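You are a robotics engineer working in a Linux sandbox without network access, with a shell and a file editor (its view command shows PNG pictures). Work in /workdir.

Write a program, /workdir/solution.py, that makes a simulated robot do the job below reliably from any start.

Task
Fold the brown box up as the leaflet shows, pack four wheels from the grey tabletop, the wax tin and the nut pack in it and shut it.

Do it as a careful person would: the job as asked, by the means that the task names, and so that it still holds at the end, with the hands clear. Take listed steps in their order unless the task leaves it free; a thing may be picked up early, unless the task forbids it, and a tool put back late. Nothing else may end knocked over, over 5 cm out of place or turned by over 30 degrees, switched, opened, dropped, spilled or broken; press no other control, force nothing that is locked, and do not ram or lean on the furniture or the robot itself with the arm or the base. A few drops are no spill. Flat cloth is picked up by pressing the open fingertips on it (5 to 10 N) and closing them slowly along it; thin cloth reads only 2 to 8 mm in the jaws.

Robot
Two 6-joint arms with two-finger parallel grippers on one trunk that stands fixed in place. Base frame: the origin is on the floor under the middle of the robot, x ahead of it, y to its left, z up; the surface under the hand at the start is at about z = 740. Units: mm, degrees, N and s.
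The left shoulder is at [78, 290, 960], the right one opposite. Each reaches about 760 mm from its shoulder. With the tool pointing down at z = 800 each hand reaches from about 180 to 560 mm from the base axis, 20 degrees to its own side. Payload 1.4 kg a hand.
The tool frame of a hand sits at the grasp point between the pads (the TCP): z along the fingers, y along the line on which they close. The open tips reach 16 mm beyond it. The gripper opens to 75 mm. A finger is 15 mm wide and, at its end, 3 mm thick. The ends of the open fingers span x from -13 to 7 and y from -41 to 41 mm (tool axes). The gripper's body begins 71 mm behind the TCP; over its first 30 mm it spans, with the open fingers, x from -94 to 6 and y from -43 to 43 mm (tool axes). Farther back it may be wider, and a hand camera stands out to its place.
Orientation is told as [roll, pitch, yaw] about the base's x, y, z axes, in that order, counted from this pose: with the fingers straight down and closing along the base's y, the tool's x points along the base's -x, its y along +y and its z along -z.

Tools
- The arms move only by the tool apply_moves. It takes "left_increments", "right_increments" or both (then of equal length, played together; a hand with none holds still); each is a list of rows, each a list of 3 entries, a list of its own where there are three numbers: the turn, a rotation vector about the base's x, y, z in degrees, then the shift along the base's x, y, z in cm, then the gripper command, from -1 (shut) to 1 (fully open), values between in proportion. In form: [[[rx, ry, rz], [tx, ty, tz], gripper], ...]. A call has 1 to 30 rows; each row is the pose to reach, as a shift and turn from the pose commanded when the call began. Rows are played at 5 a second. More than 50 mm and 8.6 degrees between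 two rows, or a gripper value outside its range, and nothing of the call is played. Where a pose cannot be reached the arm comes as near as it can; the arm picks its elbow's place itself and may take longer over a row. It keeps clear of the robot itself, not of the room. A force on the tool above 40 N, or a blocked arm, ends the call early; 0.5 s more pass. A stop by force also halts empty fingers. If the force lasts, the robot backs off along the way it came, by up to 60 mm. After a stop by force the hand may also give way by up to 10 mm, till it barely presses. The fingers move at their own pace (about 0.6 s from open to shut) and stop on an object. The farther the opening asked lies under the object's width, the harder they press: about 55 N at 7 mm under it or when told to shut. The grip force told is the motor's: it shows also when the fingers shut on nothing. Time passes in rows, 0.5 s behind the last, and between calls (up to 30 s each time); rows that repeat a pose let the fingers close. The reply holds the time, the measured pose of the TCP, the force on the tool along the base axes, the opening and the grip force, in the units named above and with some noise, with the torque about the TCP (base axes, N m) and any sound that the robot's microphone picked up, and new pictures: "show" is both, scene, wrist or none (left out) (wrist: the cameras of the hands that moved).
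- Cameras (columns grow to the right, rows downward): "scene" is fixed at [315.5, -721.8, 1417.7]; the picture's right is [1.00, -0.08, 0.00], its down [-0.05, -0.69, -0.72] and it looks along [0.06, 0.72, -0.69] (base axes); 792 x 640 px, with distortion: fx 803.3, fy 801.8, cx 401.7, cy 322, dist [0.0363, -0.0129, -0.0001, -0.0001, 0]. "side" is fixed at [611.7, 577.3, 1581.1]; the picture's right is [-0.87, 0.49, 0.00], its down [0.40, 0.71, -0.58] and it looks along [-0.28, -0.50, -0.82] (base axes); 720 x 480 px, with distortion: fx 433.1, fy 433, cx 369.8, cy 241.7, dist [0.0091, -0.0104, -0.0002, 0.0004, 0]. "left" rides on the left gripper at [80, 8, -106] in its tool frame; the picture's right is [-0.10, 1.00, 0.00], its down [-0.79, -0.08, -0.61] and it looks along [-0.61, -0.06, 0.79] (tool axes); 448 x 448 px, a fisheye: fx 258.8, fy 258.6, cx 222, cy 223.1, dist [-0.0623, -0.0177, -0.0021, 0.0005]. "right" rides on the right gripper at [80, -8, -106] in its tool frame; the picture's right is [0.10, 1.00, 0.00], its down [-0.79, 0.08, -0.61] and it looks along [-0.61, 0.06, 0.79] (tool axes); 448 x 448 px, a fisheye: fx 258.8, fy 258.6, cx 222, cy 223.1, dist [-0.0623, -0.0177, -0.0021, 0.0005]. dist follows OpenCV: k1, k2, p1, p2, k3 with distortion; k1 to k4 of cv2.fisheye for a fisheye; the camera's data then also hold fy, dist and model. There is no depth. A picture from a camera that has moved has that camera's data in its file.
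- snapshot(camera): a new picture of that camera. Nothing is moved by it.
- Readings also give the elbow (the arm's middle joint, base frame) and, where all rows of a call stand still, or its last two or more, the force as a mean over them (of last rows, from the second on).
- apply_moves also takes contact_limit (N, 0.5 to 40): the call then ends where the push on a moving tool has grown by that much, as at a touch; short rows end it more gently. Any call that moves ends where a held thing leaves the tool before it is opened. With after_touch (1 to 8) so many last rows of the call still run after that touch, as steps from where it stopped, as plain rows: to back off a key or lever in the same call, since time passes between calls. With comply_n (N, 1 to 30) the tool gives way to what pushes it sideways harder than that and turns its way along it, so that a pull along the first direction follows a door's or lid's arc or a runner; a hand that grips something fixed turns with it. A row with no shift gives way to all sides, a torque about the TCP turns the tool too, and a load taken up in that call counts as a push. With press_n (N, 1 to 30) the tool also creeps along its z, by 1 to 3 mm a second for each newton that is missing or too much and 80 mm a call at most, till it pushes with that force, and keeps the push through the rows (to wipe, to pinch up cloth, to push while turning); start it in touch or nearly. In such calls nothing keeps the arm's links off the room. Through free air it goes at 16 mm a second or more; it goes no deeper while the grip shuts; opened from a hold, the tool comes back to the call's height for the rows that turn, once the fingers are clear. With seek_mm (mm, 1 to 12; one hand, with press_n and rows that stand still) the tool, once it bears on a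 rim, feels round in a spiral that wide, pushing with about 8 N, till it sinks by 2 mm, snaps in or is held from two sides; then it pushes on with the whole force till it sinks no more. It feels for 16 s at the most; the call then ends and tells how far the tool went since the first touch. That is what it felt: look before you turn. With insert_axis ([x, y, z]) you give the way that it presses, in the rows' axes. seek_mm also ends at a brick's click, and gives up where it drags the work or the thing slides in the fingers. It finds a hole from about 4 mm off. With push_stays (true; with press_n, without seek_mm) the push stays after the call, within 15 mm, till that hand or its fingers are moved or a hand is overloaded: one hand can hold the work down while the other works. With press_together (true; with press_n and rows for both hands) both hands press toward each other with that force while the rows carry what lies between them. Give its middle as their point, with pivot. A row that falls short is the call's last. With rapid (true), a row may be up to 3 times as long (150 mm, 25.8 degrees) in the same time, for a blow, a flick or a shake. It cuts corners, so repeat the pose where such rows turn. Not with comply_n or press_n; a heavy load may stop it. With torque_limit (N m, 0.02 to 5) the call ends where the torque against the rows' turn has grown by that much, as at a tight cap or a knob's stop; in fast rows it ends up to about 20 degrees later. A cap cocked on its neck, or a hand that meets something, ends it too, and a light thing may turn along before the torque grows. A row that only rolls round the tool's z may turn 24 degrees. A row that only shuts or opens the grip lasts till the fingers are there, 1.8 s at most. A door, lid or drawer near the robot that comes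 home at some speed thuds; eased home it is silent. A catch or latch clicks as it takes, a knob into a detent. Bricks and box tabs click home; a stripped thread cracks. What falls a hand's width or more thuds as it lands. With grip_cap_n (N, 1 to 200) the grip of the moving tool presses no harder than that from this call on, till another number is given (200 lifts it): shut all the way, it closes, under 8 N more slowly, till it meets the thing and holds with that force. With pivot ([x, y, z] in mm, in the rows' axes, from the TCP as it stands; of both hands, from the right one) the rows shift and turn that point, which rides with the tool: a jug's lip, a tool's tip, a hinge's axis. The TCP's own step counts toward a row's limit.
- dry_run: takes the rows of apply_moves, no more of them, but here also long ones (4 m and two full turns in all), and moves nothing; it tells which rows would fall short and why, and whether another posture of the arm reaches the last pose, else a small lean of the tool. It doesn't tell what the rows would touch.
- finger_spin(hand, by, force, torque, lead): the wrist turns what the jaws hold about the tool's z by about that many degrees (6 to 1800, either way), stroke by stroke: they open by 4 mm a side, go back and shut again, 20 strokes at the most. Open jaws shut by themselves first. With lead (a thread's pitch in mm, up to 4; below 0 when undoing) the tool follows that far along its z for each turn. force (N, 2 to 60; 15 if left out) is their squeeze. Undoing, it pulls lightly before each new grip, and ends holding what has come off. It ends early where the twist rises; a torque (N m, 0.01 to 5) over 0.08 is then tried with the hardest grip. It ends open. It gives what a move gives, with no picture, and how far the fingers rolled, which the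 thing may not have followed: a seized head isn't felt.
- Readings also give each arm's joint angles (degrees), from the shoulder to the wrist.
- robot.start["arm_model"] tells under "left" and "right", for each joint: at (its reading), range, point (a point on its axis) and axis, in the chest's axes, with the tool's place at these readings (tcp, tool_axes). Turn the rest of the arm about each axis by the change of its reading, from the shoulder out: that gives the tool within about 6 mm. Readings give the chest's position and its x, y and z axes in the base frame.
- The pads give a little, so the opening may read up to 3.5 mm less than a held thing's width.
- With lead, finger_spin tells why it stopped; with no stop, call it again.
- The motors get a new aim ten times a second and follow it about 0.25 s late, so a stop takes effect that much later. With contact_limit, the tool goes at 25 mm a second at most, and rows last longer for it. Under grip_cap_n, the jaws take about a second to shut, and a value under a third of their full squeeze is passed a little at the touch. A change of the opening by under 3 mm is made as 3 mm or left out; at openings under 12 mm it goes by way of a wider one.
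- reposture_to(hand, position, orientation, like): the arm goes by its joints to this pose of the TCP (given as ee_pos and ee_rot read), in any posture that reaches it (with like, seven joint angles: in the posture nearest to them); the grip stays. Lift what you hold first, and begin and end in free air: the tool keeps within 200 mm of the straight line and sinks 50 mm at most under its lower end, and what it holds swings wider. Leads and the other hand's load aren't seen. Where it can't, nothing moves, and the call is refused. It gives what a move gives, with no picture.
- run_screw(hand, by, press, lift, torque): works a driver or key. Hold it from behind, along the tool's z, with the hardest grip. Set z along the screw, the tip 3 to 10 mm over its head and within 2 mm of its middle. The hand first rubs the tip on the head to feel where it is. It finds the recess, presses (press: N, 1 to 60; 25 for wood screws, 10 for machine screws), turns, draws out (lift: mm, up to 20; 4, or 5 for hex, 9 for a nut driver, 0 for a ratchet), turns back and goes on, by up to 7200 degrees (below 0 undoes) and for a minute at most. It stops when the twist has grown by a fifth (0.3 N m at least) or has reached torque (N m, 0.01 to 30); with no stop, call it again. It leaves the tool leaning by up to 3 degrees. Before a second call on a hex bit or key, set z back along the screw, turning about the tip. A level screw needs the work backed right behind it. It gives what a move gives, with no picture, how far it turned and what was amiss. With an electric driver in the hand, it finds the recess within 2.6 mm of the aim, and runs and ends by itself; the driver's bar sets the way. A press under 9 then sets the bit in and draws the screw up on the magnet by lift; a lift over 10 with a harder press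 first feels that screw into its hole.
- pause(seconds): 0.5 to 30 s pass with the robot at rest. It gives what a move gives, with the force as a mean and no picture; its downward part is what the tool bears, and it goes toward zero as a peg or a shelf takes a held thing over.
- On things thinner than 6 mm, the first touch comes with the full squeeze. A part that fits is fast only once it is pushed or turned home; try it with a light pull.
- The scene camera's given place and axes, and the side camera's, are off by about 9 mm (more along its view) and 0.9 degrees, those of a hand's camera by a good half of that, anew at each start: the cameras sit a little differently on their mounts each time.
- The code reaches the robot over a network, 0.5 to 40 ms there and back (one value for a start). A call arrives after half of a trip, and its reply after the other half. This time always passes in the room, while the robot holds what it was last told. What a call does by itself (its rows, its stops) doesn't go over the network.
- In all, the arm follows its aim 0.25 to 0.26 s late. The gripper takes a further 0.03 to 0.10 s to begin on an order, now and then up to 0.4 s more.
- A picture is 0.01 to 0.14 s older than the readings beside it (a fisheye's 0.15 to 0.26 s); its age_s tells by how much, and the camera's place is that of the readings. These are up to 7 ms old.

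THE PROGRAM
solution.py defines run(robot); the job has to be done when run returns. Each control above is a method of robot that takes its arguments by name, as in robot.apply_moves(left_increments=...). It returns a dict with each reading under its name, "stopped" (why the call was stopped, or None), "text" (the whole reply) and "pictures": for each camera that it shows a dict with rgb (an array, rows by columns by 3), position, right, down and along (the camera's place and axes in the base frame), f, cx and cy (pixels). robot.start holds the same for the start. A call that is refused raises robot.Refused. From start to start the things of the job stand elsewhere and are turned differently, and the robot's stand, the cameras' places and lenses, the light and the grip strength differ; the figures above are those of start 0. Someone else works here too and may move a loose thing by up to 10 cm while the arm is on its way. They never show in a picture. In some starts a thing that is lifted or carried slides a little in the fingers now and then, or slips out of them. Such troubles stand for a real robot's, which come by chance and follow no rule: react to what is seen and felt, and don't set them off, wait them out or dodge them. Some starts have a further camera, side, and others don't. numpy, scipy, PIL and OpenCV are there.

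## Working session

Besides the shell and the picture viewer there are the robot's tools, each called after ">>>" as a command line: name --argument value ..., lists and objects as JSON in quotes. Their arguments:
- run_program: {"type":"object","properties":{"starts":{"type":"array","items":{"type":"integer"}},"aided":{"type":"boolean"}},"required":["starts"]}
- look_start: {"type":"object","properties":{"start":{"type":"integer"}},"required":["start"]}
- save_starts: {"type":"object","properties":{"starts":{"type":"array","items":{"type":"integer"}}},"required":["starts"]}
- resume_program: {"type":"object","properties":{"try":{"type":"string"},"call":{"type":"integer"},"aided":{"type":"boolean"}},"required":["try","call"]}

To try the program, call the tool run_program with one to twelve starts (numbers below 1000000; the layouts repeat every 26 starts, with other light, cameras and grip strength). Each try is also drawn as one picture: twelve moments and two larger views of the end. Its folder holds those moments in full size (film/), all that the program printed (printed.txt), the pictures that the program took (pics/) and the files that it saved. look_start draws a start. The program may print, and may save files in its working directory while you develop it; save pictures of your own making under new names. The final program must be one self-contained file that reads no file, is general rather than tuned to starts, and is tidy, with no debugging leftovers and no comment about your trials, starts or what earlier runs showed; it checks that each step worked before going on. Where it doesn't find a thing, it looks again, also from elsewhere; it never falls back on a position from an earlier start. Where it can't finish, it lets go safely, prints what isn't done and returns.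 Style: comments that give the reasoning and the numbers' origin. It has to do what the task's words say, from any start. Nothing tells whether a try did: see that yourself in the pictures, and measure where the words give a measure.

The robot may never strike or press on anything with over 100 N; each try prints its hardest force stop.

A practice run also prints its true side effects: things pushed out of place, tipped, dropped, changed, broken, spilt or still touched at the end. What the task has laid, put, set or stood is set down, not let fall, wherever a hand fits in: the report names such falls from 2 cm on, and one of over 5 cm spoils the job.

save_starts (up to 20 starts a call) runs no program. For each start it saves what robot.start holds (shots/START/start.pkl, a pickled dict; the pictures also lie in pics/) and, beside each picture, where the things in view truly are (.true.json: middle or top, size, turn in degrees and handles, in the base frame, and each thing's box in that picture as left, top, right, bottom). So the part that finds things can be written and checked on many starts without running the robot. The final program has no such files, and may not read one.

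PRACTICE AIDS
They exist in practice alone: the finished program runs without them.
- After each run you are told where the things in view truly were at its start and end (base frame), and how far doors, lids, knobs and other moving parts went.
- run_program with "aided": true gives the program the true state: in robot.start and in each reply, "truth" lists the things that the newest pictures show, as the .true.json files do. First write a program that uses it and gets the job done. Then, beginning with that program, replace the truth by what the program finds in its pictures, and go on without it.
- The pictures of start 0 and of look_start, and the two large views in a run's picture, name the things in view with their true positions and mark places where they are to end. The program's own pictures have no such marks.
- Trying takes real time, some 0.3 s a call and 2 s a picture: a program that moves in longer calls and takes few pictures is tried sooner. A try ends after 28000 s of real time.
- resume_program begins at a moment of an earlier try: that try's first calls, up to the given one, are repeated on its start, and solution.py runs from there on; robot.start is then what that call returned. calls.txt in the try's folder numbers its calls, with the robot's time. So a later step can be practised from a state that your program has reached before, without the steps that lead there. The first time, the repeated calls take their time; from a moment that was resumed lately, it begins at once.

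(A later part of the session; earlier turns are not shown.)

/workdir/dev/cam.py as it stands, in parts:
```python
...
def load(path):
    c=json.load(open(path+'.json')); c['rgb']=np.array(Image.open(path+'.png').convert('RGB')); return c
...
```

>>> resume_program --try "runs/046_start24" --call 190 --aided true

```text
start 24: the program ran to its end; ended at 462 s after 68 calls; force stops 0; side effects: tyre box front is still touched; tyre box inner is still touched; picture: runs/047_start24/film.png
truly, at the start (base frame, mm): brown box middle [340.0, -43.0, 742.0], turned -83.0 degrees; wheel middle [318.0, 181.0, 754.0], turned -80.0 degrees; brown box inside top [341.0, -42.0, 743.0], turned -83.0 degrees; wheel middle [361.0, 320.0, 754.0], turned -74.0 degrees; wheel middle [463.0, 341.0, 754.0], turned -44.0 degrees; wheel middle [414.0, 187.0, 754.0], turned -52.0 degrees; wax tin middle [570.0, -275.0, 753.0], turned -9.0 degrees; nut pack middle [399.0, -339.0, 751.0], turned -177.0 degrees; brown box front wall middle [234.0, -56.0, 741.0], turned to 0.0 degrees (shut 90.0, open 0.0); brown box wall top middle [206.0, -59.0, 741.0], turned to 0.0 degrees (shut 90.0, open 0.0); brown box inner wall middle [179.0, -62.0, 741.0], turned to 0.0 degrees (shut 90.0, open 0.0); brown box right front ear middle [250.0, -191.0, 742.0], turned to 0.0 degrees (shut 90.0, open 0.0); brown box right side middle [356.0, -178.0, 742.0], turned to -0.0 degrees (shut 90.0, open 0.0); brown box left front ear middle [216.0, 79.0, 742.0], turned to 0.0 degrees (shut 90.0, open 0.0); brown box left side middle [323.0, 93.0, 742.0], turned to -0.0 degrees (shut 90.0, open 0.0); brown box back wall middle [445.0, -29.0, 742.0], turned to -0.0 degrees (shut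 90.0, open 0.0)
truly, at the end (base frame, mm): brown box middle [348.0, 24.0, 741.0], turned -157.0 degrees; wheel middle [318.0, 182.0, 754.0], turned -80.0 degrees; brown box inside top [349.0, 22.0, 743.0], turned -157.0 degrees; wheel middle [361.0, 320.0, 754.0], turned -74.0 degrees; wheel middle [463.0, 341.0, 754.0], turned -44.0 degrees; wheel middle [414.0, 187.0, 754.0], turned -52.0 degrees; wax tin middle [472.0, -369.0, 753.0], turned 86.0 degrees; nut pack middle [392.0, -333.0, 751.0], turned -170.0 degrees; brown box inner wall middle [319.0, 93.0, 767.0], turned to 96.6 degrees (shut 90.0, open 0.0); brown box front wall middle [317.0, 99.0, 766.0], turned to 90.5 degrees (shut 90.0, open 0.0); brown box wall top middle [318.0, 95.0, 791.0], turned to 84.0 degrees (shut 90.0, open 0.0); brown box right front ear middle [242.0, 64.0, 767.0], turned to 89.9 degrees (shut 90.0, open 0.0); brown box left front ear middle [394.0, 128.0, 767.0], turned to 89.9 degrees (shut 90.0, open 0.0); brown box right side middle [245.0, -20.0, 766.0], turned to 89.0 degrees (shut 90.0, open 0.0); brown box left side middle [452.0, 67.0, 766.0], turned to 89.0 degrees (shut 90.0, open 0.0); brown box right back ear middle [299.0, -78.0, 766.0], turned to 97.6 degrees (shut 90.0, open 0.0)
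truly, parts that move: brown box front wall turns from 90 (shut) to 0 (open) degrees: 0 at the start, 0 to 91.3 on the way, 90.5 at the end; brown box wall top turns from 90 (shut) to 0 (open) degrees: 0 at the start, 0 to 93.9 on the way, 84 at the end; brown box inner wall turns from 90 (shut) to 0 (open) degrees: 0 at the start, 0 to 111.1 on the way, 96.6 at the end; brown box right front ear turns from 90 (shut) to 0 (open) degrees: 0 at the start, 0 to 109.6 on the way, 89.9 at the end; brown box right side turns from 90 (shut) to 0 (open) degrees: -0 at the start, -0 to 91.6 on the way, 89 at the end; brown box left front ear turns from 90 (shut) to 0 (open) degrees: 0 at the start, 0 to 101.5 on the way, 89.9 at the end; brown box left side turns from 90 (shut) to 0 (open) degrees: -0 at the start, -0 to 89.8 on the way, 89 at the end; brown box back wall turns from 90 (shut) to 0 (open) degrees: -0 at the start, -0.3 to 0.1 on the way, 0 at the end
0 press_:1011 l -79,-0,65 d 2,-1,-2 F 4,1,0 w0 
0 press_:1012 l -78,0,50 d 1,-1,5 F 1,1,5 w0 
0 press_:1013 l -79,-0,53 d 1,-2,-2 F 1,-0,25 w0 
0 withdr:792 l -79,-0,103 d 1,-1,-2 F -0,-1,-1 w0 
0 withdr:793 l -314,69,221 d 2,1,-1 F 3,3,2 w75 
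1 OBS [432.6 -68.5 -51.3] -> [432.5 -68.5 -51.3] true (433.0, -68.0, 741.0, -51.0, 0) [97.] T=80/86 feL=90/90 F=90/89 sR=88/89 I=99/93 feR=90/90
2 OBS [345. -85.   0.] -> [347.  -84.5   0.4] true (349.0, -85.0, 742.0, 1.0, 0) [99.] sR=88/89 sL=87/89 feR=90/90 feL=90/90 T=80/84 I=99/95
3 OBS [347.  -84.5   0.4] -> [347.  -84.7   0.4] true (348.0, -85.0, 741.0, 1.0, 0) [99.] sR=88/89 sL=87/89 feR=90/90 feL=90/90 beR=86/98 T=80/84 I=99/95
4 OBS [347.  -84.7   0.4] -> [346.9 -84.6   0.5] true (348.0, -85.0, 741.0, 1.0, 0) [99.] sR=88/89 sL=87/89 feR=90/90 feL=90/90 beR=86/98 beL=86/92 T=80/84 I=99/95
SAVED backears t 404.5
5 OBS [350.  10. -50.] -> [345.1  12.1 -49.4] true (346.0, 12.0, 741.0, -49.0, 0) [93.] T=80/83 I=99/96 F=90/89 feL=90/90 feR=90/90 sL=87/89 sR=88/89 beL=87/92
6 OBS [350.  20. -68.] -> [349.2  19.  -67.6] true (350.0, 18.0, 741.0, -67.0, 0) [97.] I=99/98 F=90/90 T=80/83 feR=90/90 feL=90/90 sR=87/89 sL=86/89 beR=86/98
7 tip_bo:922 l -83,1,13 d 2,-0,1 F 1,2,-1 w8 box=347,22,760,-67,13 I=98 F=90 T=83 feR=90 feL=90 sR=89 sL=89 beR=98
8 raise_:1041 r 350,-55,12 d 2,1,1 F 1,-1,4 w0 box=347,22,760,-67,13 I=98 F=90 T=83 feR=90 feL=90 sR=89 sL=89
9 raise_:1042 r 310,-55,12 d 3,3,0 F 3,3,-2 w0 box=347,22,760,-67,13 I=98 F=90 T=83 feR=90 feL=90 sR=89 sL=89
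10 raise_:1043 l -79,1,13 d -2,-1,-0 F -7,-2,4 w8 box=348,24,742,-67,0 I=98 F=90 T=83 feR=90 feL=90 sR=89 L=3
11 bear_d:1029 l -34,1,13 d -4,0,-3 F -0,1,16 w8 box=348,24,741,-67,0 I=97 F=90 T=84 feR=90 feL=90 sR=89 sL=89
12 raise_:1046 r 17,-55,211 d -1,-6,-8 F 1,-1,0 w0 box=348,24,741,-67,0 I=97 F=90 T=84 feR=90 feL=90 sR=89 sL=89 beR=98
13 raise_:1047 r 269,-55,122 d 3,-1,-5 F -3,-3,-1 w0 box=348,24,741,-67,0 I=97 F=90 T=84 feR=90 feL=90 L=29
14 withdr:792 r 297,-79,156 d 4,-1,-5 F 1,2,-2 w0 box=348,24,741,-67,0 I=97 F=90 T=84 feR=90 feL=90 sR=89 sL=89
15 withdr:793 r 346,-207,221 d 3,-0,-3 F 2,2,-0 w75 box=348,24,741,-67,0 I=97 F=90 T=84 feR=90 feL=90 sR=89 sL=89 beR=98
== lid box=[348.  24. 741. -67.   0.] I=97.0 F=90.0 T=84.0 feR=90.0 feL=90.0 sR=89.0 sL=89.0 beR=98.0
   fit [0.6 0.3 1. ] [347.5  25.1  -1.  -67.2]
SAVED lid t 462.1
```

```bash
cd /workdir && python3 dev/ov.py 047 right 190 8 9 10 11 12 13 14 15
```

```text
(no output)
```

View /workdir/dev/v.png

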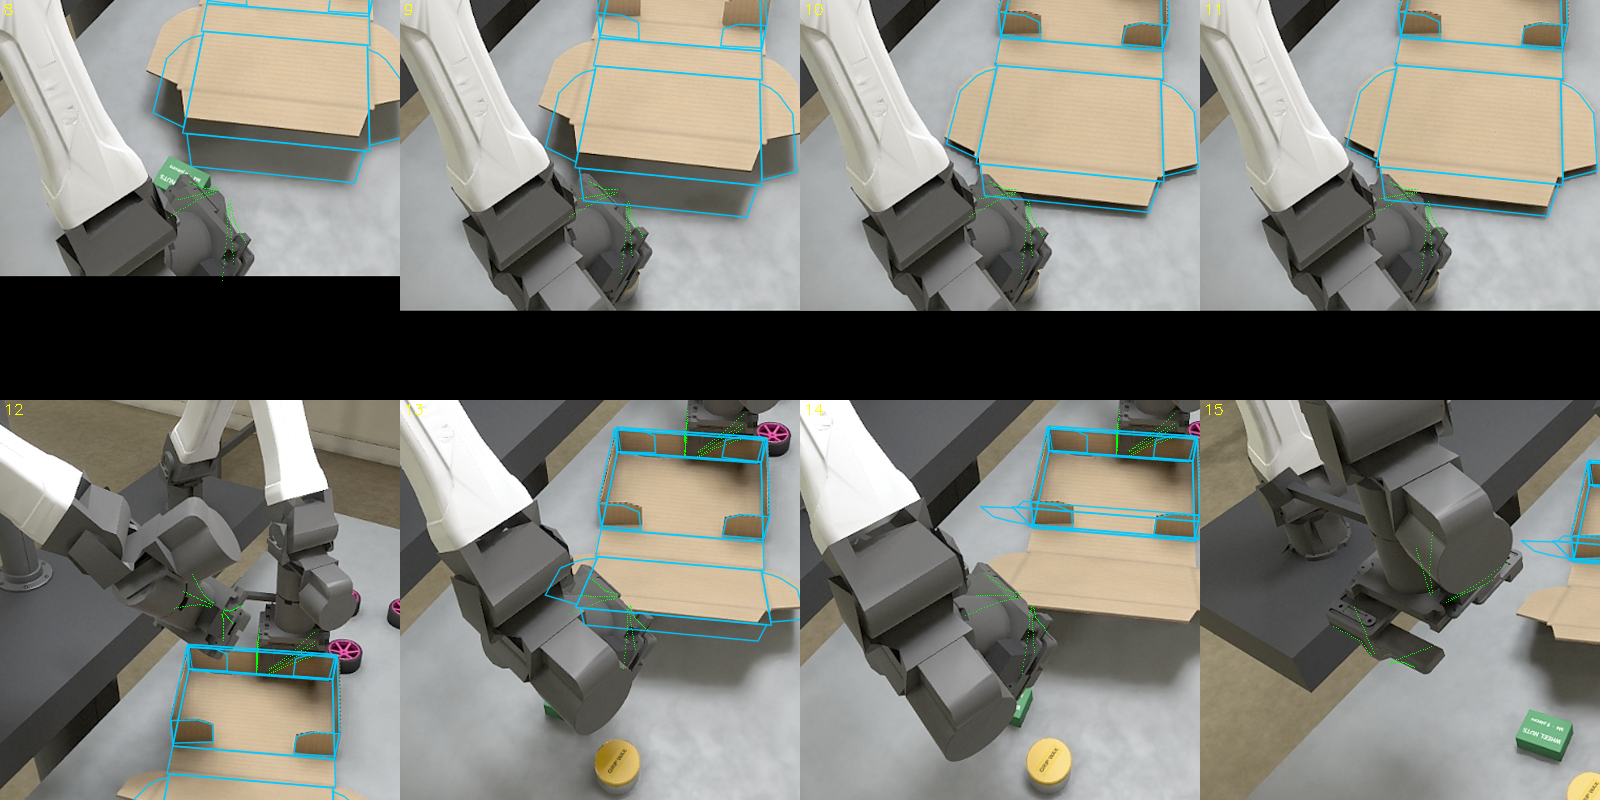

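```bash
cd /workdir && grep -oh " B=[-0-9.]*" runs/*/printed.txt | sort | uniq -c; grep -h " L=[-0-9.]*" runs/03*/printed.txt runs/04[0-6]*/printed.txt | cut -c1-170 | head; python3 - <<'P'
import pickle,glob
exec(''.join(open(f).read() for f in sorted(glob.glob('src/[a-c]_*.py'))))
for n in (7,10,11,12,13,15):
    b,r=pickle.load(open('runs/047_start24/log%02d.pkl'%n,'rb'))
    print(n,[(t['name'][10:],t.get('now'),t.get('centre')) for t in r['truth'] if 'box' in t['name']])
print([t for t in r['truth'] if 'now' in t][0])
P
cat runs/047_start24/calls.txt | tail -22 | cut -c1-150
```

```text
      3  B=1
     19  B=2
7 [('', None, [347.0, 22.0, 760.0]), ('inside', None, None), ('inner wall', 97.9, [316.0, 95.0, 768.0]), ('front wall', 89.6, [314.0, 101.0, 766.0]), ('wall top', 82.6, [313.0, 103.0, 790.0]), ('right front ear', 89.6, [239.0, 66.0, 767.0]), ('left front ear', 89.6, [392.0, 130.0, 767.0]), ('right side', 88.9, [241.0, -16.0, 784.0]), ('left side', 88.9, [448.0, 70.0, 784.0]), ('right back ear', 97.6, [295.0, -72.0, 801.0])]
10 [('', None, [348.0, 24.0, 742.0]), ('inside', None, None), ('inner wall', 97.6, [319.0, 93.0, 767.0]), ('front wall', 90.4, [316.0, 99.0, 766.0]), ('wall top', 83.0, [318.0, 95.0, 791.0]), ('lid flap', 0.4, [466.0, -255.0, 760.0]), ('right front ear', 89.9, [242.0, 64.0, 767.0]), ('left front ear', 89.9, [394.0, 128.0, 767.0]), ('right side', 88.9, [245.0, -20.0, 766.0]), ('lid', 2.6, [429.0, -167.0, 751.0])]
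11 [('', None, [348.0, 24.0, 741.0]), ('inside', None, None), ('inner wall', 97.1, [319.0, 93.0, 767.0]), ('front wall', 90.4, [317.0, 99.0, 766.0]), ('wall top', 83.6, [318.0, 96.0, 791.0]), ('lid flap', 0.4, [466.0, -255.0, 759.0]), ('right front ear', 89.9, [242.0, 64.0, 767.0]), ('left front ear', 89.9, [394.0, 128.0, 767.0]), ('right side', 89.0, [245.0, -20.0, 766.0]), ('left side', 89.0, [452.0, 67.0, 766.0])]
12 [('', None, [348.0, 24.0, 741.0]), ('inside', None, None), ('inner wall', 96.6, [319.0, 93.0, 767.0]), ('front wall', 90.5, [317.0, 99.0, 766.0]), ('wall top', 84.0, [318.0, 95.0, 791.0]), ('right front ear', 89.9, [242.0, 64.0, 767.0]), ('left front ear', 89.9, [394.0, 128.0, 767.0]), ('right side', 89.0, [245.0, -20.0, 766.0]), ('left side', 89.0, [452.0, 67.0, 766.0]), ('right back ear', 97.6, [299.0, -78.0, 766.0])]
13 [('', None, [348.0, 24.0, 741.0]), ('inside', None, None), ('inner wall', 96.6, [319.0, 93.0, 767.0]), ('front wall', 90.5, [317.0, 99.0, 766.0]), ('wall top', 84.0, [318.0, 95.0, 791.0]), ('lid flap', 1.1, [455.0, -229.0, 842.0]), ('right front ear', 89.9, [242.0, 64.0, 767.0]), ('left front ear', 89.9, [394.0, 128.0, 767.0]), ('right lid wing', 1.0, [309.0, -206.0, 790.0]), ('lid', 28.7, [424.0, -155.0, 788.0])]
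15 [('', None, [348.0, 24.0, 741.0]), ('inside', None, None), ('inner wall', 96.6, [319.0, 93.0, 767.0]), ('front wall', 90.5, [317.0, 99.0, 766.0]), ('wall top', 84.0, [318.0, 95.0, 791.0]), ('right front ear', 89.9, [242.0, 64.0, 767.0]), ('left front ear', 89.9, [394.0, 128.0, 767.0]), ('right side', 89.0, [245.0, -20.0, 766.0]), ('left side', 89.0, [452.0, 67.0, 766.0]), ('right back ear', 97.6, [299.0, -78.0, 766.0])]
{'name': 'brown box inner wall', 'centre': [319.0, 93.0, 767.0], 'handles': [[319.0, 93.0, 751.0]], 'moves': 'turns', 'axis': [0.92, 0.39, 0.0], 'pivot': [319.0, 92.0, 791.0], 'now': 96.6, 'shut_open': [90.0, 0.0]}
237 425.8 s apply_moves
238 428.0 s apply_moves
239 429.7 s apply_moves
240 430.4 s apply_moves
241 432.8 s apply_moves
242 432.8 s snapshot
243 434.4 s apply_moves
244 437.6 s apply_moves
245 439.0 s apply_moves
246 440.3 s apply_moves
247 441.7 s apply_moves
248 448.3 s apply_moves
249 452.0 s apply_moves
250 455.4 s apply_moves
251 456.9 s apply_moves
252 459.7 s apply_moves
253 460.7 s pause
254 460.8 s snapshot
255 460.8 s snapshot
256 460.9 s snapshot
257 460.9 s snapshot
258 462.1 s pause
```

View /workdir/runs/047_start24/film.png

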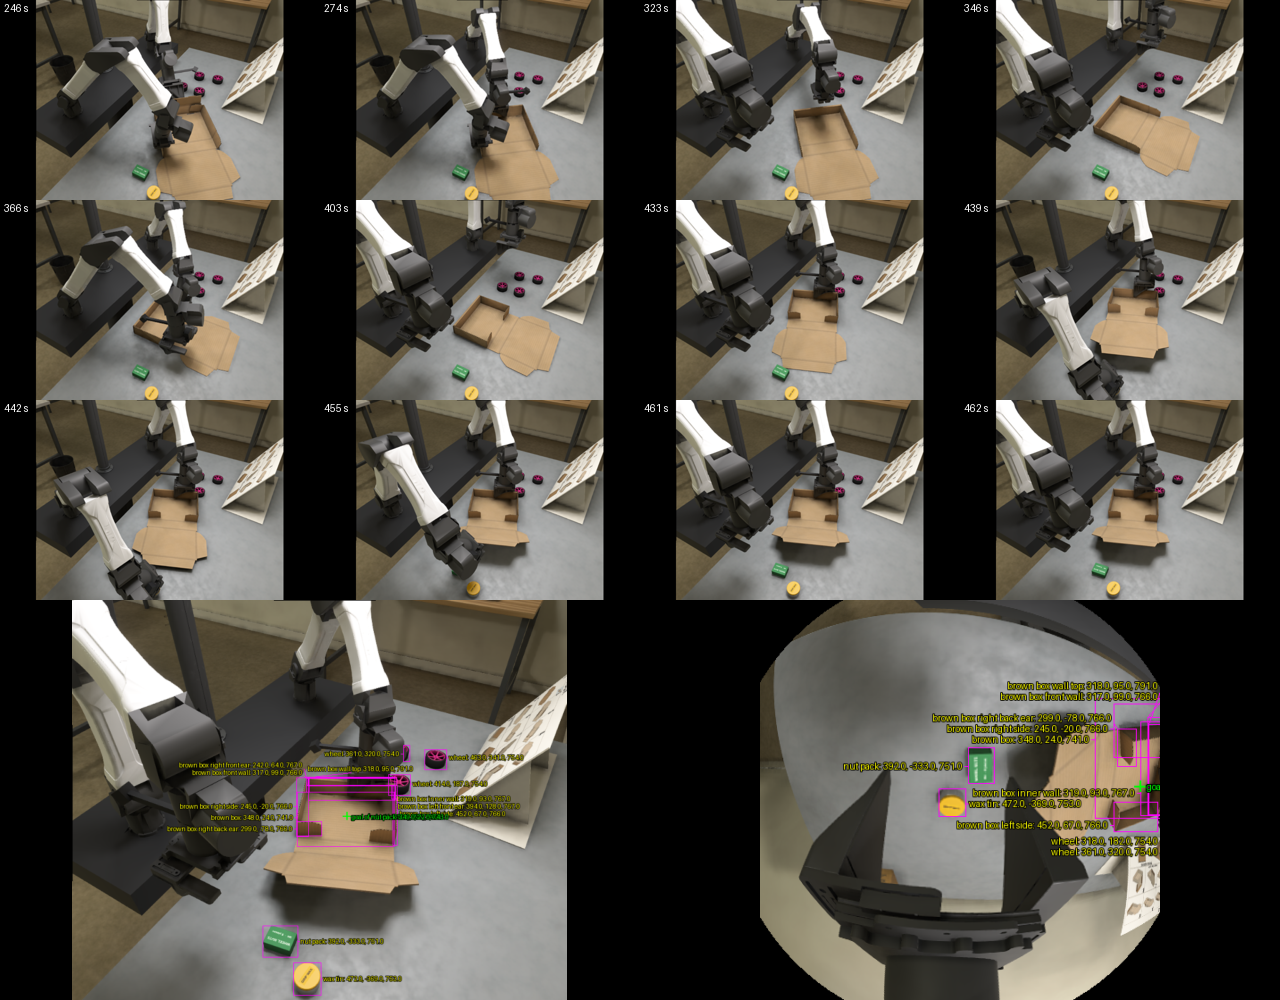

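```bash
cd /workdir && ls dev src runs | head -120
```

```text
dev:
avg.py
blank.npy
cam.py
col.py
dbg.py
e1.py
e2.py
e3.py
e4.py
e5.py
e6.py
e7.py
e8.py
fake.py
fing.py
fit1.py
fit2.py
fit_012_start2.pkl
fit_012_start24.pkl
kin.py
l3.png
lag.py
lay.py
lib0.py
lst.py
model.py
mont.py
ov.py
r2.py
reach.py
sheet0.png
sheet1.png
sheet2.png
side0.png
t1.py
top.py
v.png
v2.png
vis.py

runs:
003_start0
004_start0
005_start0
006_start24
007_start24
008_start24
009_start24
010_start24
011_start24
012_start2
012_start24
013_start24
014_start24
015_start24
016_start24
017_start24
018_start24
019_start24
020_start24
021_start24
022_start24
023_start24
024_start24
025_start24
026_start24
027_start24
028_start24
029_start24
030_start24
031_start24
032_start24
033_start24
034_start24
035_start24
036_start24
037_start24
038_start24
039_start24
040_start24
041_start24
042_start24
043_start24
044_start24
045_start24
046_start24
047_start24

src:
a_geom.py
b_see.py
c_move.py
d_fold.py
```

```bash
cd /workdir && cat src/a_geom.py src/c_move.py
```

```text
import cv2
import numpy as np
from scipy.ndimage import map_coordinates

A = np.array
X, Y, Z = np.eye(3)
TABLE = 740.0                               # height of the tabletop, from the robot's description
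SIGN = {"left": 1, "right": -1}             # the side of the base's y on which each arm stands
OTHER = {"left": "right", "right": "left"}
DOWN = np.diag([-1.0, 1.0, -1.0])           # tool axes at roll = pitch = yaw = 0


class Unfinished(Exception):
    """A step could not be done; the text says which."""


# ---------------------------------------------------------------- geometry (mm, degrees)

def turn(vector):
    return cv2.Rodrigues(np.radians(A(vector, float)))[0]


def turn_vector(matrix):
    return np.degrees(cv2.Rodrigues(np.ascontiguousarray(matrix))[0].ravel())


def unit(vectors):
    vectors = A(vectors, float)
    return vectors / (np.linalg.norm(vectors, axis=-1, keepdims=True) + 1e-12)


def sin(angle):
    return np.sin(np.radians(angle))


def cos(angle):
    return np.cos(np.radians(angle))


def rows_dot(a, b):
    return (a * b).sum(-1)


# ---------------------------------------------------------------- the arm
# Link sizes and ranges are those of robot.start["arm_model"], without its joint that never moves.

JOINT_RANGE = A([[-148, 173], [-88, 118], [2, 175], [-88, 88], [2, 178], [-118, 118]], float)
JOINT_STIFFNESS = A([80, 80, 80, 10, 10, 10], float)        # N m / rad, measured by leaning on the table
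JOINT_LAG = A([0.17, 0.70, 0.42, 0.28, 0.35, 0.33])         # degrees by which friction stops a joint short
WRIST_TO_TCP = A([44.0, 0.0, 166.3])


def forward(hand, q):
    """TCP, tool axes, and a point and the axis of each joint."""
    s = SIGN[hand]
    points = A([[60, 0, 960], [80, 0, 960], [80, 0, 1224], [325, 0, 1284], [325, 0, 1210], [325, 0, 1210]]) + 300 * s * Y
    axes = A([-s * Z, Y, Y, Y, s * X, s * Z])
    tcp = points[5] + DOWN @ WRIST_TO_TCP
    rot, shift = np.eye(3), np.zeros(3)
    for i, angle in enumerate(q - A([0, 0, 90, 90, 90, 0])):
        points[i], axes[i] = rot @ points[i] + shift, rot @ axes[i]
        step = turn(axes[i] * angle)
        rot, shift = step @ rot, step @ (shift - points[i]) + points[i]
    return rot @ tcp + shift, rot @ DOWN, points, axes


def inverse(hand, tcp, rot):
    """Joint angles (elbow up) for a tool pose, or None beyond the arm's length."""
    s = SIGN[hand]
    wrist = tcp - rot @ WRIST_TO_TCP - [60, 300 * s, 960]
    heading = np.arctan2(wrist[1], wrist[0])
    outward = A([np.cos(heading), np.sin(heading), 0])
    across = np.cross(Z, outward)
    along = rot[:, 2]
    pitch = np.arctan2(-along[2], along @ outward)
    link = np.cos(pitch) * outward - np.sin(pitch) * Z
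    r, h = (wrist - 74 * link) @ outward - 20, (wrist - 74 * link)[2]
    upper, fore, span = 264.0, np.hypot(245, 60), np.hypot(r, h)
    if not 30 < span < upper + fore:
        return None
    rise = np.arctan2(h, r) + np.arccos((upper ** 2 + span ** 2 - fore ** 2) / (2 * upper * span))
    slope = np.arctan2(h - upper * np.sin(rise), r - upper * np.cos(rise)) - np.arctan2(60, 245)
    unrolled = np.cross(across, link)
    roll = np.arctan2(np.cross(unrolled, rot[:, 0]) @ along, unrolled @ rot[:, 0])
    sideways = np.arcsin(np.clip(along @ across, -1, 1))
    return np.degrees([-s * heading, np.pi / 2 - rise, rise - slope, pitch + slope, np.pi / 2 + s * sideways, -s * roll])


def joint_margin(hand, tcp, rot):
    q = inverse(hand, tcp, rot)
    return -99.0 if q is None else min((q - JOINT_RANGE[:, 0]).min(), (JOINT_RANGE[:, 1] - q).min())


def read_pose(reply, hand):
    roll, pitch, yaw = reply[hand + "_ee_rot"]
    return A(reply[hand + "_ee_pos"], float), turn(yaw * Z) @ turn(pitch * Y) @ turn(roll * X) @ DOWN


def read_joints(reply, hand):
    return np.delete(A(reply[hand + "_joint angles"], float), 2)


# ---------------------------------------------------------------- the blank
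# Box frame: origin under the middle of the floor panel, x toward the lid, y to the left, z up.
# The outlines were measured on pictures of the flat blank. Creases lie at half the card's thickness.

CARD = 3.0
HALF_X, HALF_Y, WALL = 81.5, 111.5, 50.0    # floor creases, and the height of a wall above its crease


class Panel:
    def __init__(self, parent, pivot, axis, outline):
        self.parent, self.pivot, self.axis = parent, A([*pivot, CARD / 2]), A(axis, float)
        corners = A(outline, float)
        if cv2.contourArea(corners.astype(np.float32), oriented=True) < 0:
            corners = corners[::-1]
        edges = unit(np.roll(corners, -1, 0) - corners)
        self.corners = corners
        self.normals = np.stack([edges[:, 1], -edges[:, 0]], 1)
        self.limits = rows_dot(self.normals, corners)


def make_panels():
    def mirrored(half):
        return half + [(x, -y) for x, y in half[::-1]]

    panels = {
        "floor": Panel(None, (0, 0), Z, mirrored([(-81.5, 111.5), (81.5, 111.5)])),
        "front wall": Panel("floor", (-81.5, 0), Y, mirrored([(-131.5, 111.5), (-81.5, 111.5)])),
        "wall top": Panel("front wall", (-131.5, 0), Y, mirrored([(-138, 108.7), (-131.5, 109)])),
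        "inner wall": Panel("wall top", (-138, 0), Y, mirrored([(-185.8, 105), (-138, 108.7)])),
        "back wall": Panel("floor", (81.5, 0), -Y, mirrored([(81.5, 111.5), (131.3, 111.5)])),
        "lid": Panel("back wall", (131.3, 0), -Y, mirrored([(131.3, 108.3), (285, 108.3)])),
        "lid flap": Panel("lid", (285, 0), -Y, mirrored([(285, 103.2), (325.3, 91)])),
    }
    for side, s in SIGN.items():
        wall = side + " side"
        for name, parent, pivot, axis, outline in (
            (wall, "floor", (0, 111.5), s * X, [(-78.5, 111.5), (-78.5, 161), (78.5, 161), (78.5, 111.5)]),
            (side + " front ear", wall, (-78.5, 0), Y, [(-78.5, 114.3), (-139, 114.3), (-139, 149), (-119, 159), (-78.5, 159)]),
            (side + " back ear", wall, (78.5, 0), -Y, [(78.5, 114.3), (134.2, 114.3), (134.2, 149), (114.2, 159), (78.5, 159)]),
            (side + " lid wing", "lid", (0, 107), s * X,
             [(137.5, 108.3), (144, 122.5), (153, 132), (181, 148.3), (262, 148.3), (277.5, 108.3)]),
        ):
            panels[name] = Panel(parent, A(pivot) * [1, s], axis, A(outline) * [1, s])
    return panels


PANELS = make_panels()
NAMES = list(PANELS)
CREASES = NAMES[1:]                         # each panel but the floor hangs on one crease, named after it


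def panel_frames(angles, rot=np.eye(3), origin=np.zeros(3)):
    """For each panel the rotation and shift that take its place in the flat blank to its folded place."""
    frames = {"floor": (rot, origin)}
    for name in CREASES:
        panel = PANELS[name]
        rot, shift = frames[panel.parent]
        fold = turn(panel.axis * angles.get(name, 0.0))
        frames[name] = (rot @ fold, rot @ (panel.pivot - fold @ panel.pivot) + shift)
    return frames


def moved_by():
    """[panel, crease]: whether folding that crease moves that panel."""
    table = np.zeros((len(NAMES), len(CREASES)), bool)
    for i, name in enumerate(NAMES):
        while name != "floor":
            table[i, CREASES.index(name)] = True
            name = PANELS[name].parent
    return table


def outline_samples(spacing=6):
    """Rows of panel number, x, y and outward normal along all outlines, clear of the corners."""
    samples = []
    for i, panel in enumerate(PANELS.values()):
        for a, b, normal in zip(panel.corners, np.roll(panel.corners, -1, 0), panel.normals):
            length = np.linalg.norm(b - a) - 4
            count = int(round(length / spacing))
            samples += [[i, *(a + unit(b - a) * (2 + length * (k + 0.5) / count)), *normal] for k in range(count)]
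    return A(samples)


MOVED_BY = moved_by()
OUTLINE = outline_samples()


def first_hit(frames, eye, points):
    """The panel that the ray from the eye through each point meets first (-1: none), and where (1: at the point)."""
    nearest, which = np.full(len(points), np.inf), np.full(len(points), -1)
    for i, (name, panel) in enumerate(PANELS.items()):
        rot, shift = frames[name]
        start, rays = (eye - shift) @ rot, (points - eye) @ rot
        for face in (0, CARD):
            reach = (face - start[2]) / np.where(np.abs(rays[:, 2]) < 1e-9, 1e-9, rays[:, 2])
            spot = start[:2] + rays[:, :2] * reach[:, None]
            hit = (reach > 0) & (reach < nearest) & (spot @ panel.normals.T <= panel.limits + 0.3).all(1)
            nearest[hit], which[hit] = reach[hit], i
    return which, nearest


# ---------------------------------------------------------------- moving the hands

class Aim:
    """Where a hand is truly to be: a point of the tool at a place, pushing with a force (N) there."""

    def __init__(self, place, rot, opening, point=(0, 0, 0), push=(0, 0, 0)):
        self.place, self.rot, self.opening = A(place, float), rot, opening
        self.point, self.push = A(point, float), A(push, float)

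    @property
    def tcp(self):
        return self.place - self.rot @ self.point

    def but(self, shift=(0, 0, 0), **changes):
        fields = dict(place=self.place + shift, rot=self.rot, opening=self.opening, point=self.point, push=self.push)
        return Aim(**{**fields, **changes})

    def turned(self, vector, centre):
        swing = turn(vector)
        return self.but(place=centre + swing @ (self.place - centre), rot=swing @ self.rot)

    def toward(self, goal, share):
        start = self.tcp + self.rot @ goal.point
        return Aim(start + share * (goal.place - start), turn(share * turn_vector(goal.rot @ self.rot.T)) @ self.rot,
                   self.opening + share * (goal.opening - self.opening), goal.point, self.push + share * (goal.push - self.push))


class Arm:
    """Turns true aims into commands: undoes the reading error, and leads by friction and by the push wanted."""

    def __init__(self, hand, belief, reply):
        self.hand, self.belief = hand, belief
        self.restart(reply, reply[hand + "_opening"])

    def restart(self, reply, opening):
        """At the start and after a stop the robot's command is where the arm stands."""
        self.command = read_pose(reply, self.hand)
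        self.joints, self.lead = read_joints(reply, self.hand), np.zeros(6)
        self.aim = Aim(*self.true_pose(reply), opening)

    def true_pose(self, reply):
        joints = inverse(self.hand, *read_pose(reply, self.hand))
        joints = read_joints(reply, self.hand) if joints is None else joints
        return forward(self.hand, joints + self.belief.joint_error(self.hand))[:2]

    def joints_for(self, aim):
        if joint_margin(self.hand, aim.tcp, aim.rot) < -3:
            raise Unfinished(f"the {self.hand} hand does not reach {aim.tcp.round()}")
        return inverse(self.hand, aim.tcp, aim.rot) - self.belief.joint_error(self.hand)

    def force_for(self, miss):
        """The push that it takes to move the aim's point so much farther against the joints' give."""
        _, _, pivots, axes = forward(self.hand, self.joints)
        levers = np.cross(axes, self.aim.place - pivots)
        return np.linalg.solve(levers.T @ (levers / JOINT_STIFFNESS[:, None]) / 1000, miss)

    def command_for(self, aim):
        joints = self.joints_for(aim)
        self.lead = np.clip(self.lead + 4 * (joints - self.joints), -JOINT_LAG, JOINT_LAG)
        self.joints, self.aim = joints, aim
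        _, _, pivots, axes = forward(self.hand, joints + self.belief.joint_error(self.hand))
        torques = rows_dot(np.cross(aim.place - pivots, aim.push), axes) / 1000
        wanted = joints + self.lead + np.degrees(torques / JOINT_STIFFNESS)
        return forward(self.hand, np.clip(wanted, JOINT_RANGE[:, 0], JOINT_RANGE[:, 1]))[:2]


class Hands:
    def __init__(self, robot, belief):
        self.robot, self.belief, self.reply, self.trouble = robot, belief, robot.start, None
        self.arms = {hand: Arm(hand, belief, self.reply) for hand in SIGN}

    def aim(self, hand):
        return self.arms[hand].aim

    def place(self, hand, point=(0, 0, 0)):
        """Where that point of the tool truly is now."""
        tcp, rot = self.arms[hand].true_pose(self.reply)
        return tcp + rot @ A(point, float)

    def move(self, paths, speed=60, rest=0, show="none", **options):
        """Take each hand through its aims, in step, at up to speed mm/s. Returns whether nothing stopped them."""
        rows = {hand: [] for hand in paths}
        longest = max(len(path) for path in paths.values())
        for k in range(longest):
            legs = {hand: (self.aim(hand), path[min(k, len(path) - 1)]) for hand, path in paths.items()}
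            count = int(np.ceil(max(self.rows_needed(*leg, speed) for leg in legs.values())))
            for i in range(1, count + 1):
                for hand, (start, goal) in legs.items():
                    aim = start.toward(goal, i / count)
                    rows[hand].append((*self.arms[hand].command_for(aim), aim.opening))
        for hand in rows:
            rows[hand] += rows[hand][-1:] * rest
        return self.play(rows, show, options)

    @staticmethod
    def rows_needed(start, goal, speed):
        return max(1, np.linalg.norm(goal.tcp - start.tcp) / (speed / 5), np.linalg.norm(goal.push - start.push) / 5,
                   np.linalg.norm(turn_vector(goal.rot @ start.rot.T)) / min(7, speed / 10), abs(goal.opening - start.opening) / 25)

    def play(self, rows, show, options):
        """Send the rows, split so that no step passes 50 mm or 8.6 degrees and no call has over 30."""
        fine, last = {hand: [] for hand in rows}, {hand: self.arms[hand].command for hand in rows}
        for k in range(len(next(iter(rows.values())))):
            steps = {hand: (rows[hand][k][0] - last[hand][0], turn_vector(rows[hand][k][1] @ last[hand][1].T)) for hand in rows}
            parts = 1 + int(max(max(np.linalg.norm(shift) / 45, np.linalg.norm(swing) / 8) for shift, swing in steps.values()))
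            for hand, (shift, swing) in steps.items():
                fine[hand] += [(last[hand][0] + shift * i / parts, turn(swing * i / parts) @ last[hand][1], rows[hand][k][2])
                               for i in range(1, parts + 1)]
                last[hand] = rows[hand][k]
        total = len(next(iter(fine.values())))
        for first in range(0, total, 30):
            call = {}
            for hand in fine:
                tcp, rot = self.arms[hand].command
                call[hand + "_increments"] = [[turn_vector(r @ rot.T).tolist(), ((p - tcp) / 10).tolist(), float(np.clip(w / 37.5 - 1, -1, 1))]
                                              for p, r, w in fine[hand][first:first + 30]]
                self.arms[hand].command = fine[hand][first:first + 30][-1][:2]
            self.reply = self.robot.apply_moves(**call, show=show if first + 30 >= total else "none", **options)
            short = [line for line in self.reply["text"].splitlines() if "out of reach" in line]
            self.trouble = self.reply["stopped"] or "; ".join(short)
            if self.trouble:
                for hand, arm in self.arms.items():
                    arm.restart(self.reply, fine[hand][first][2] if hand in fine else arm.aim.opening)
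                return False
        return True

    def look(self, names):
        """New views from these cameras, taken at rest."""
        views = []
        for name in names:
            if name not in self.reply["pictures"]:
                self.reply = {**self.reply, "pictures": {**self.reply["pictures"], **self.robot.snapshot(camera=name)["pictures"]}}
            if name in SIGN:
                self.belief.arm_has_moved(name, read_joints(self.reply, name))
            views.append(self.belief.view(name, self.reply))
        return views


def tool_axes(yaw=0.0, lean=(0, 0)):
    """Fingers down and turned by yaw, then the wrist leant by so many degrees toward +x and +y."""
    return turn([-lean[1], lean[0], 0]) @ turn(yaw * Z) @ DOWN
```

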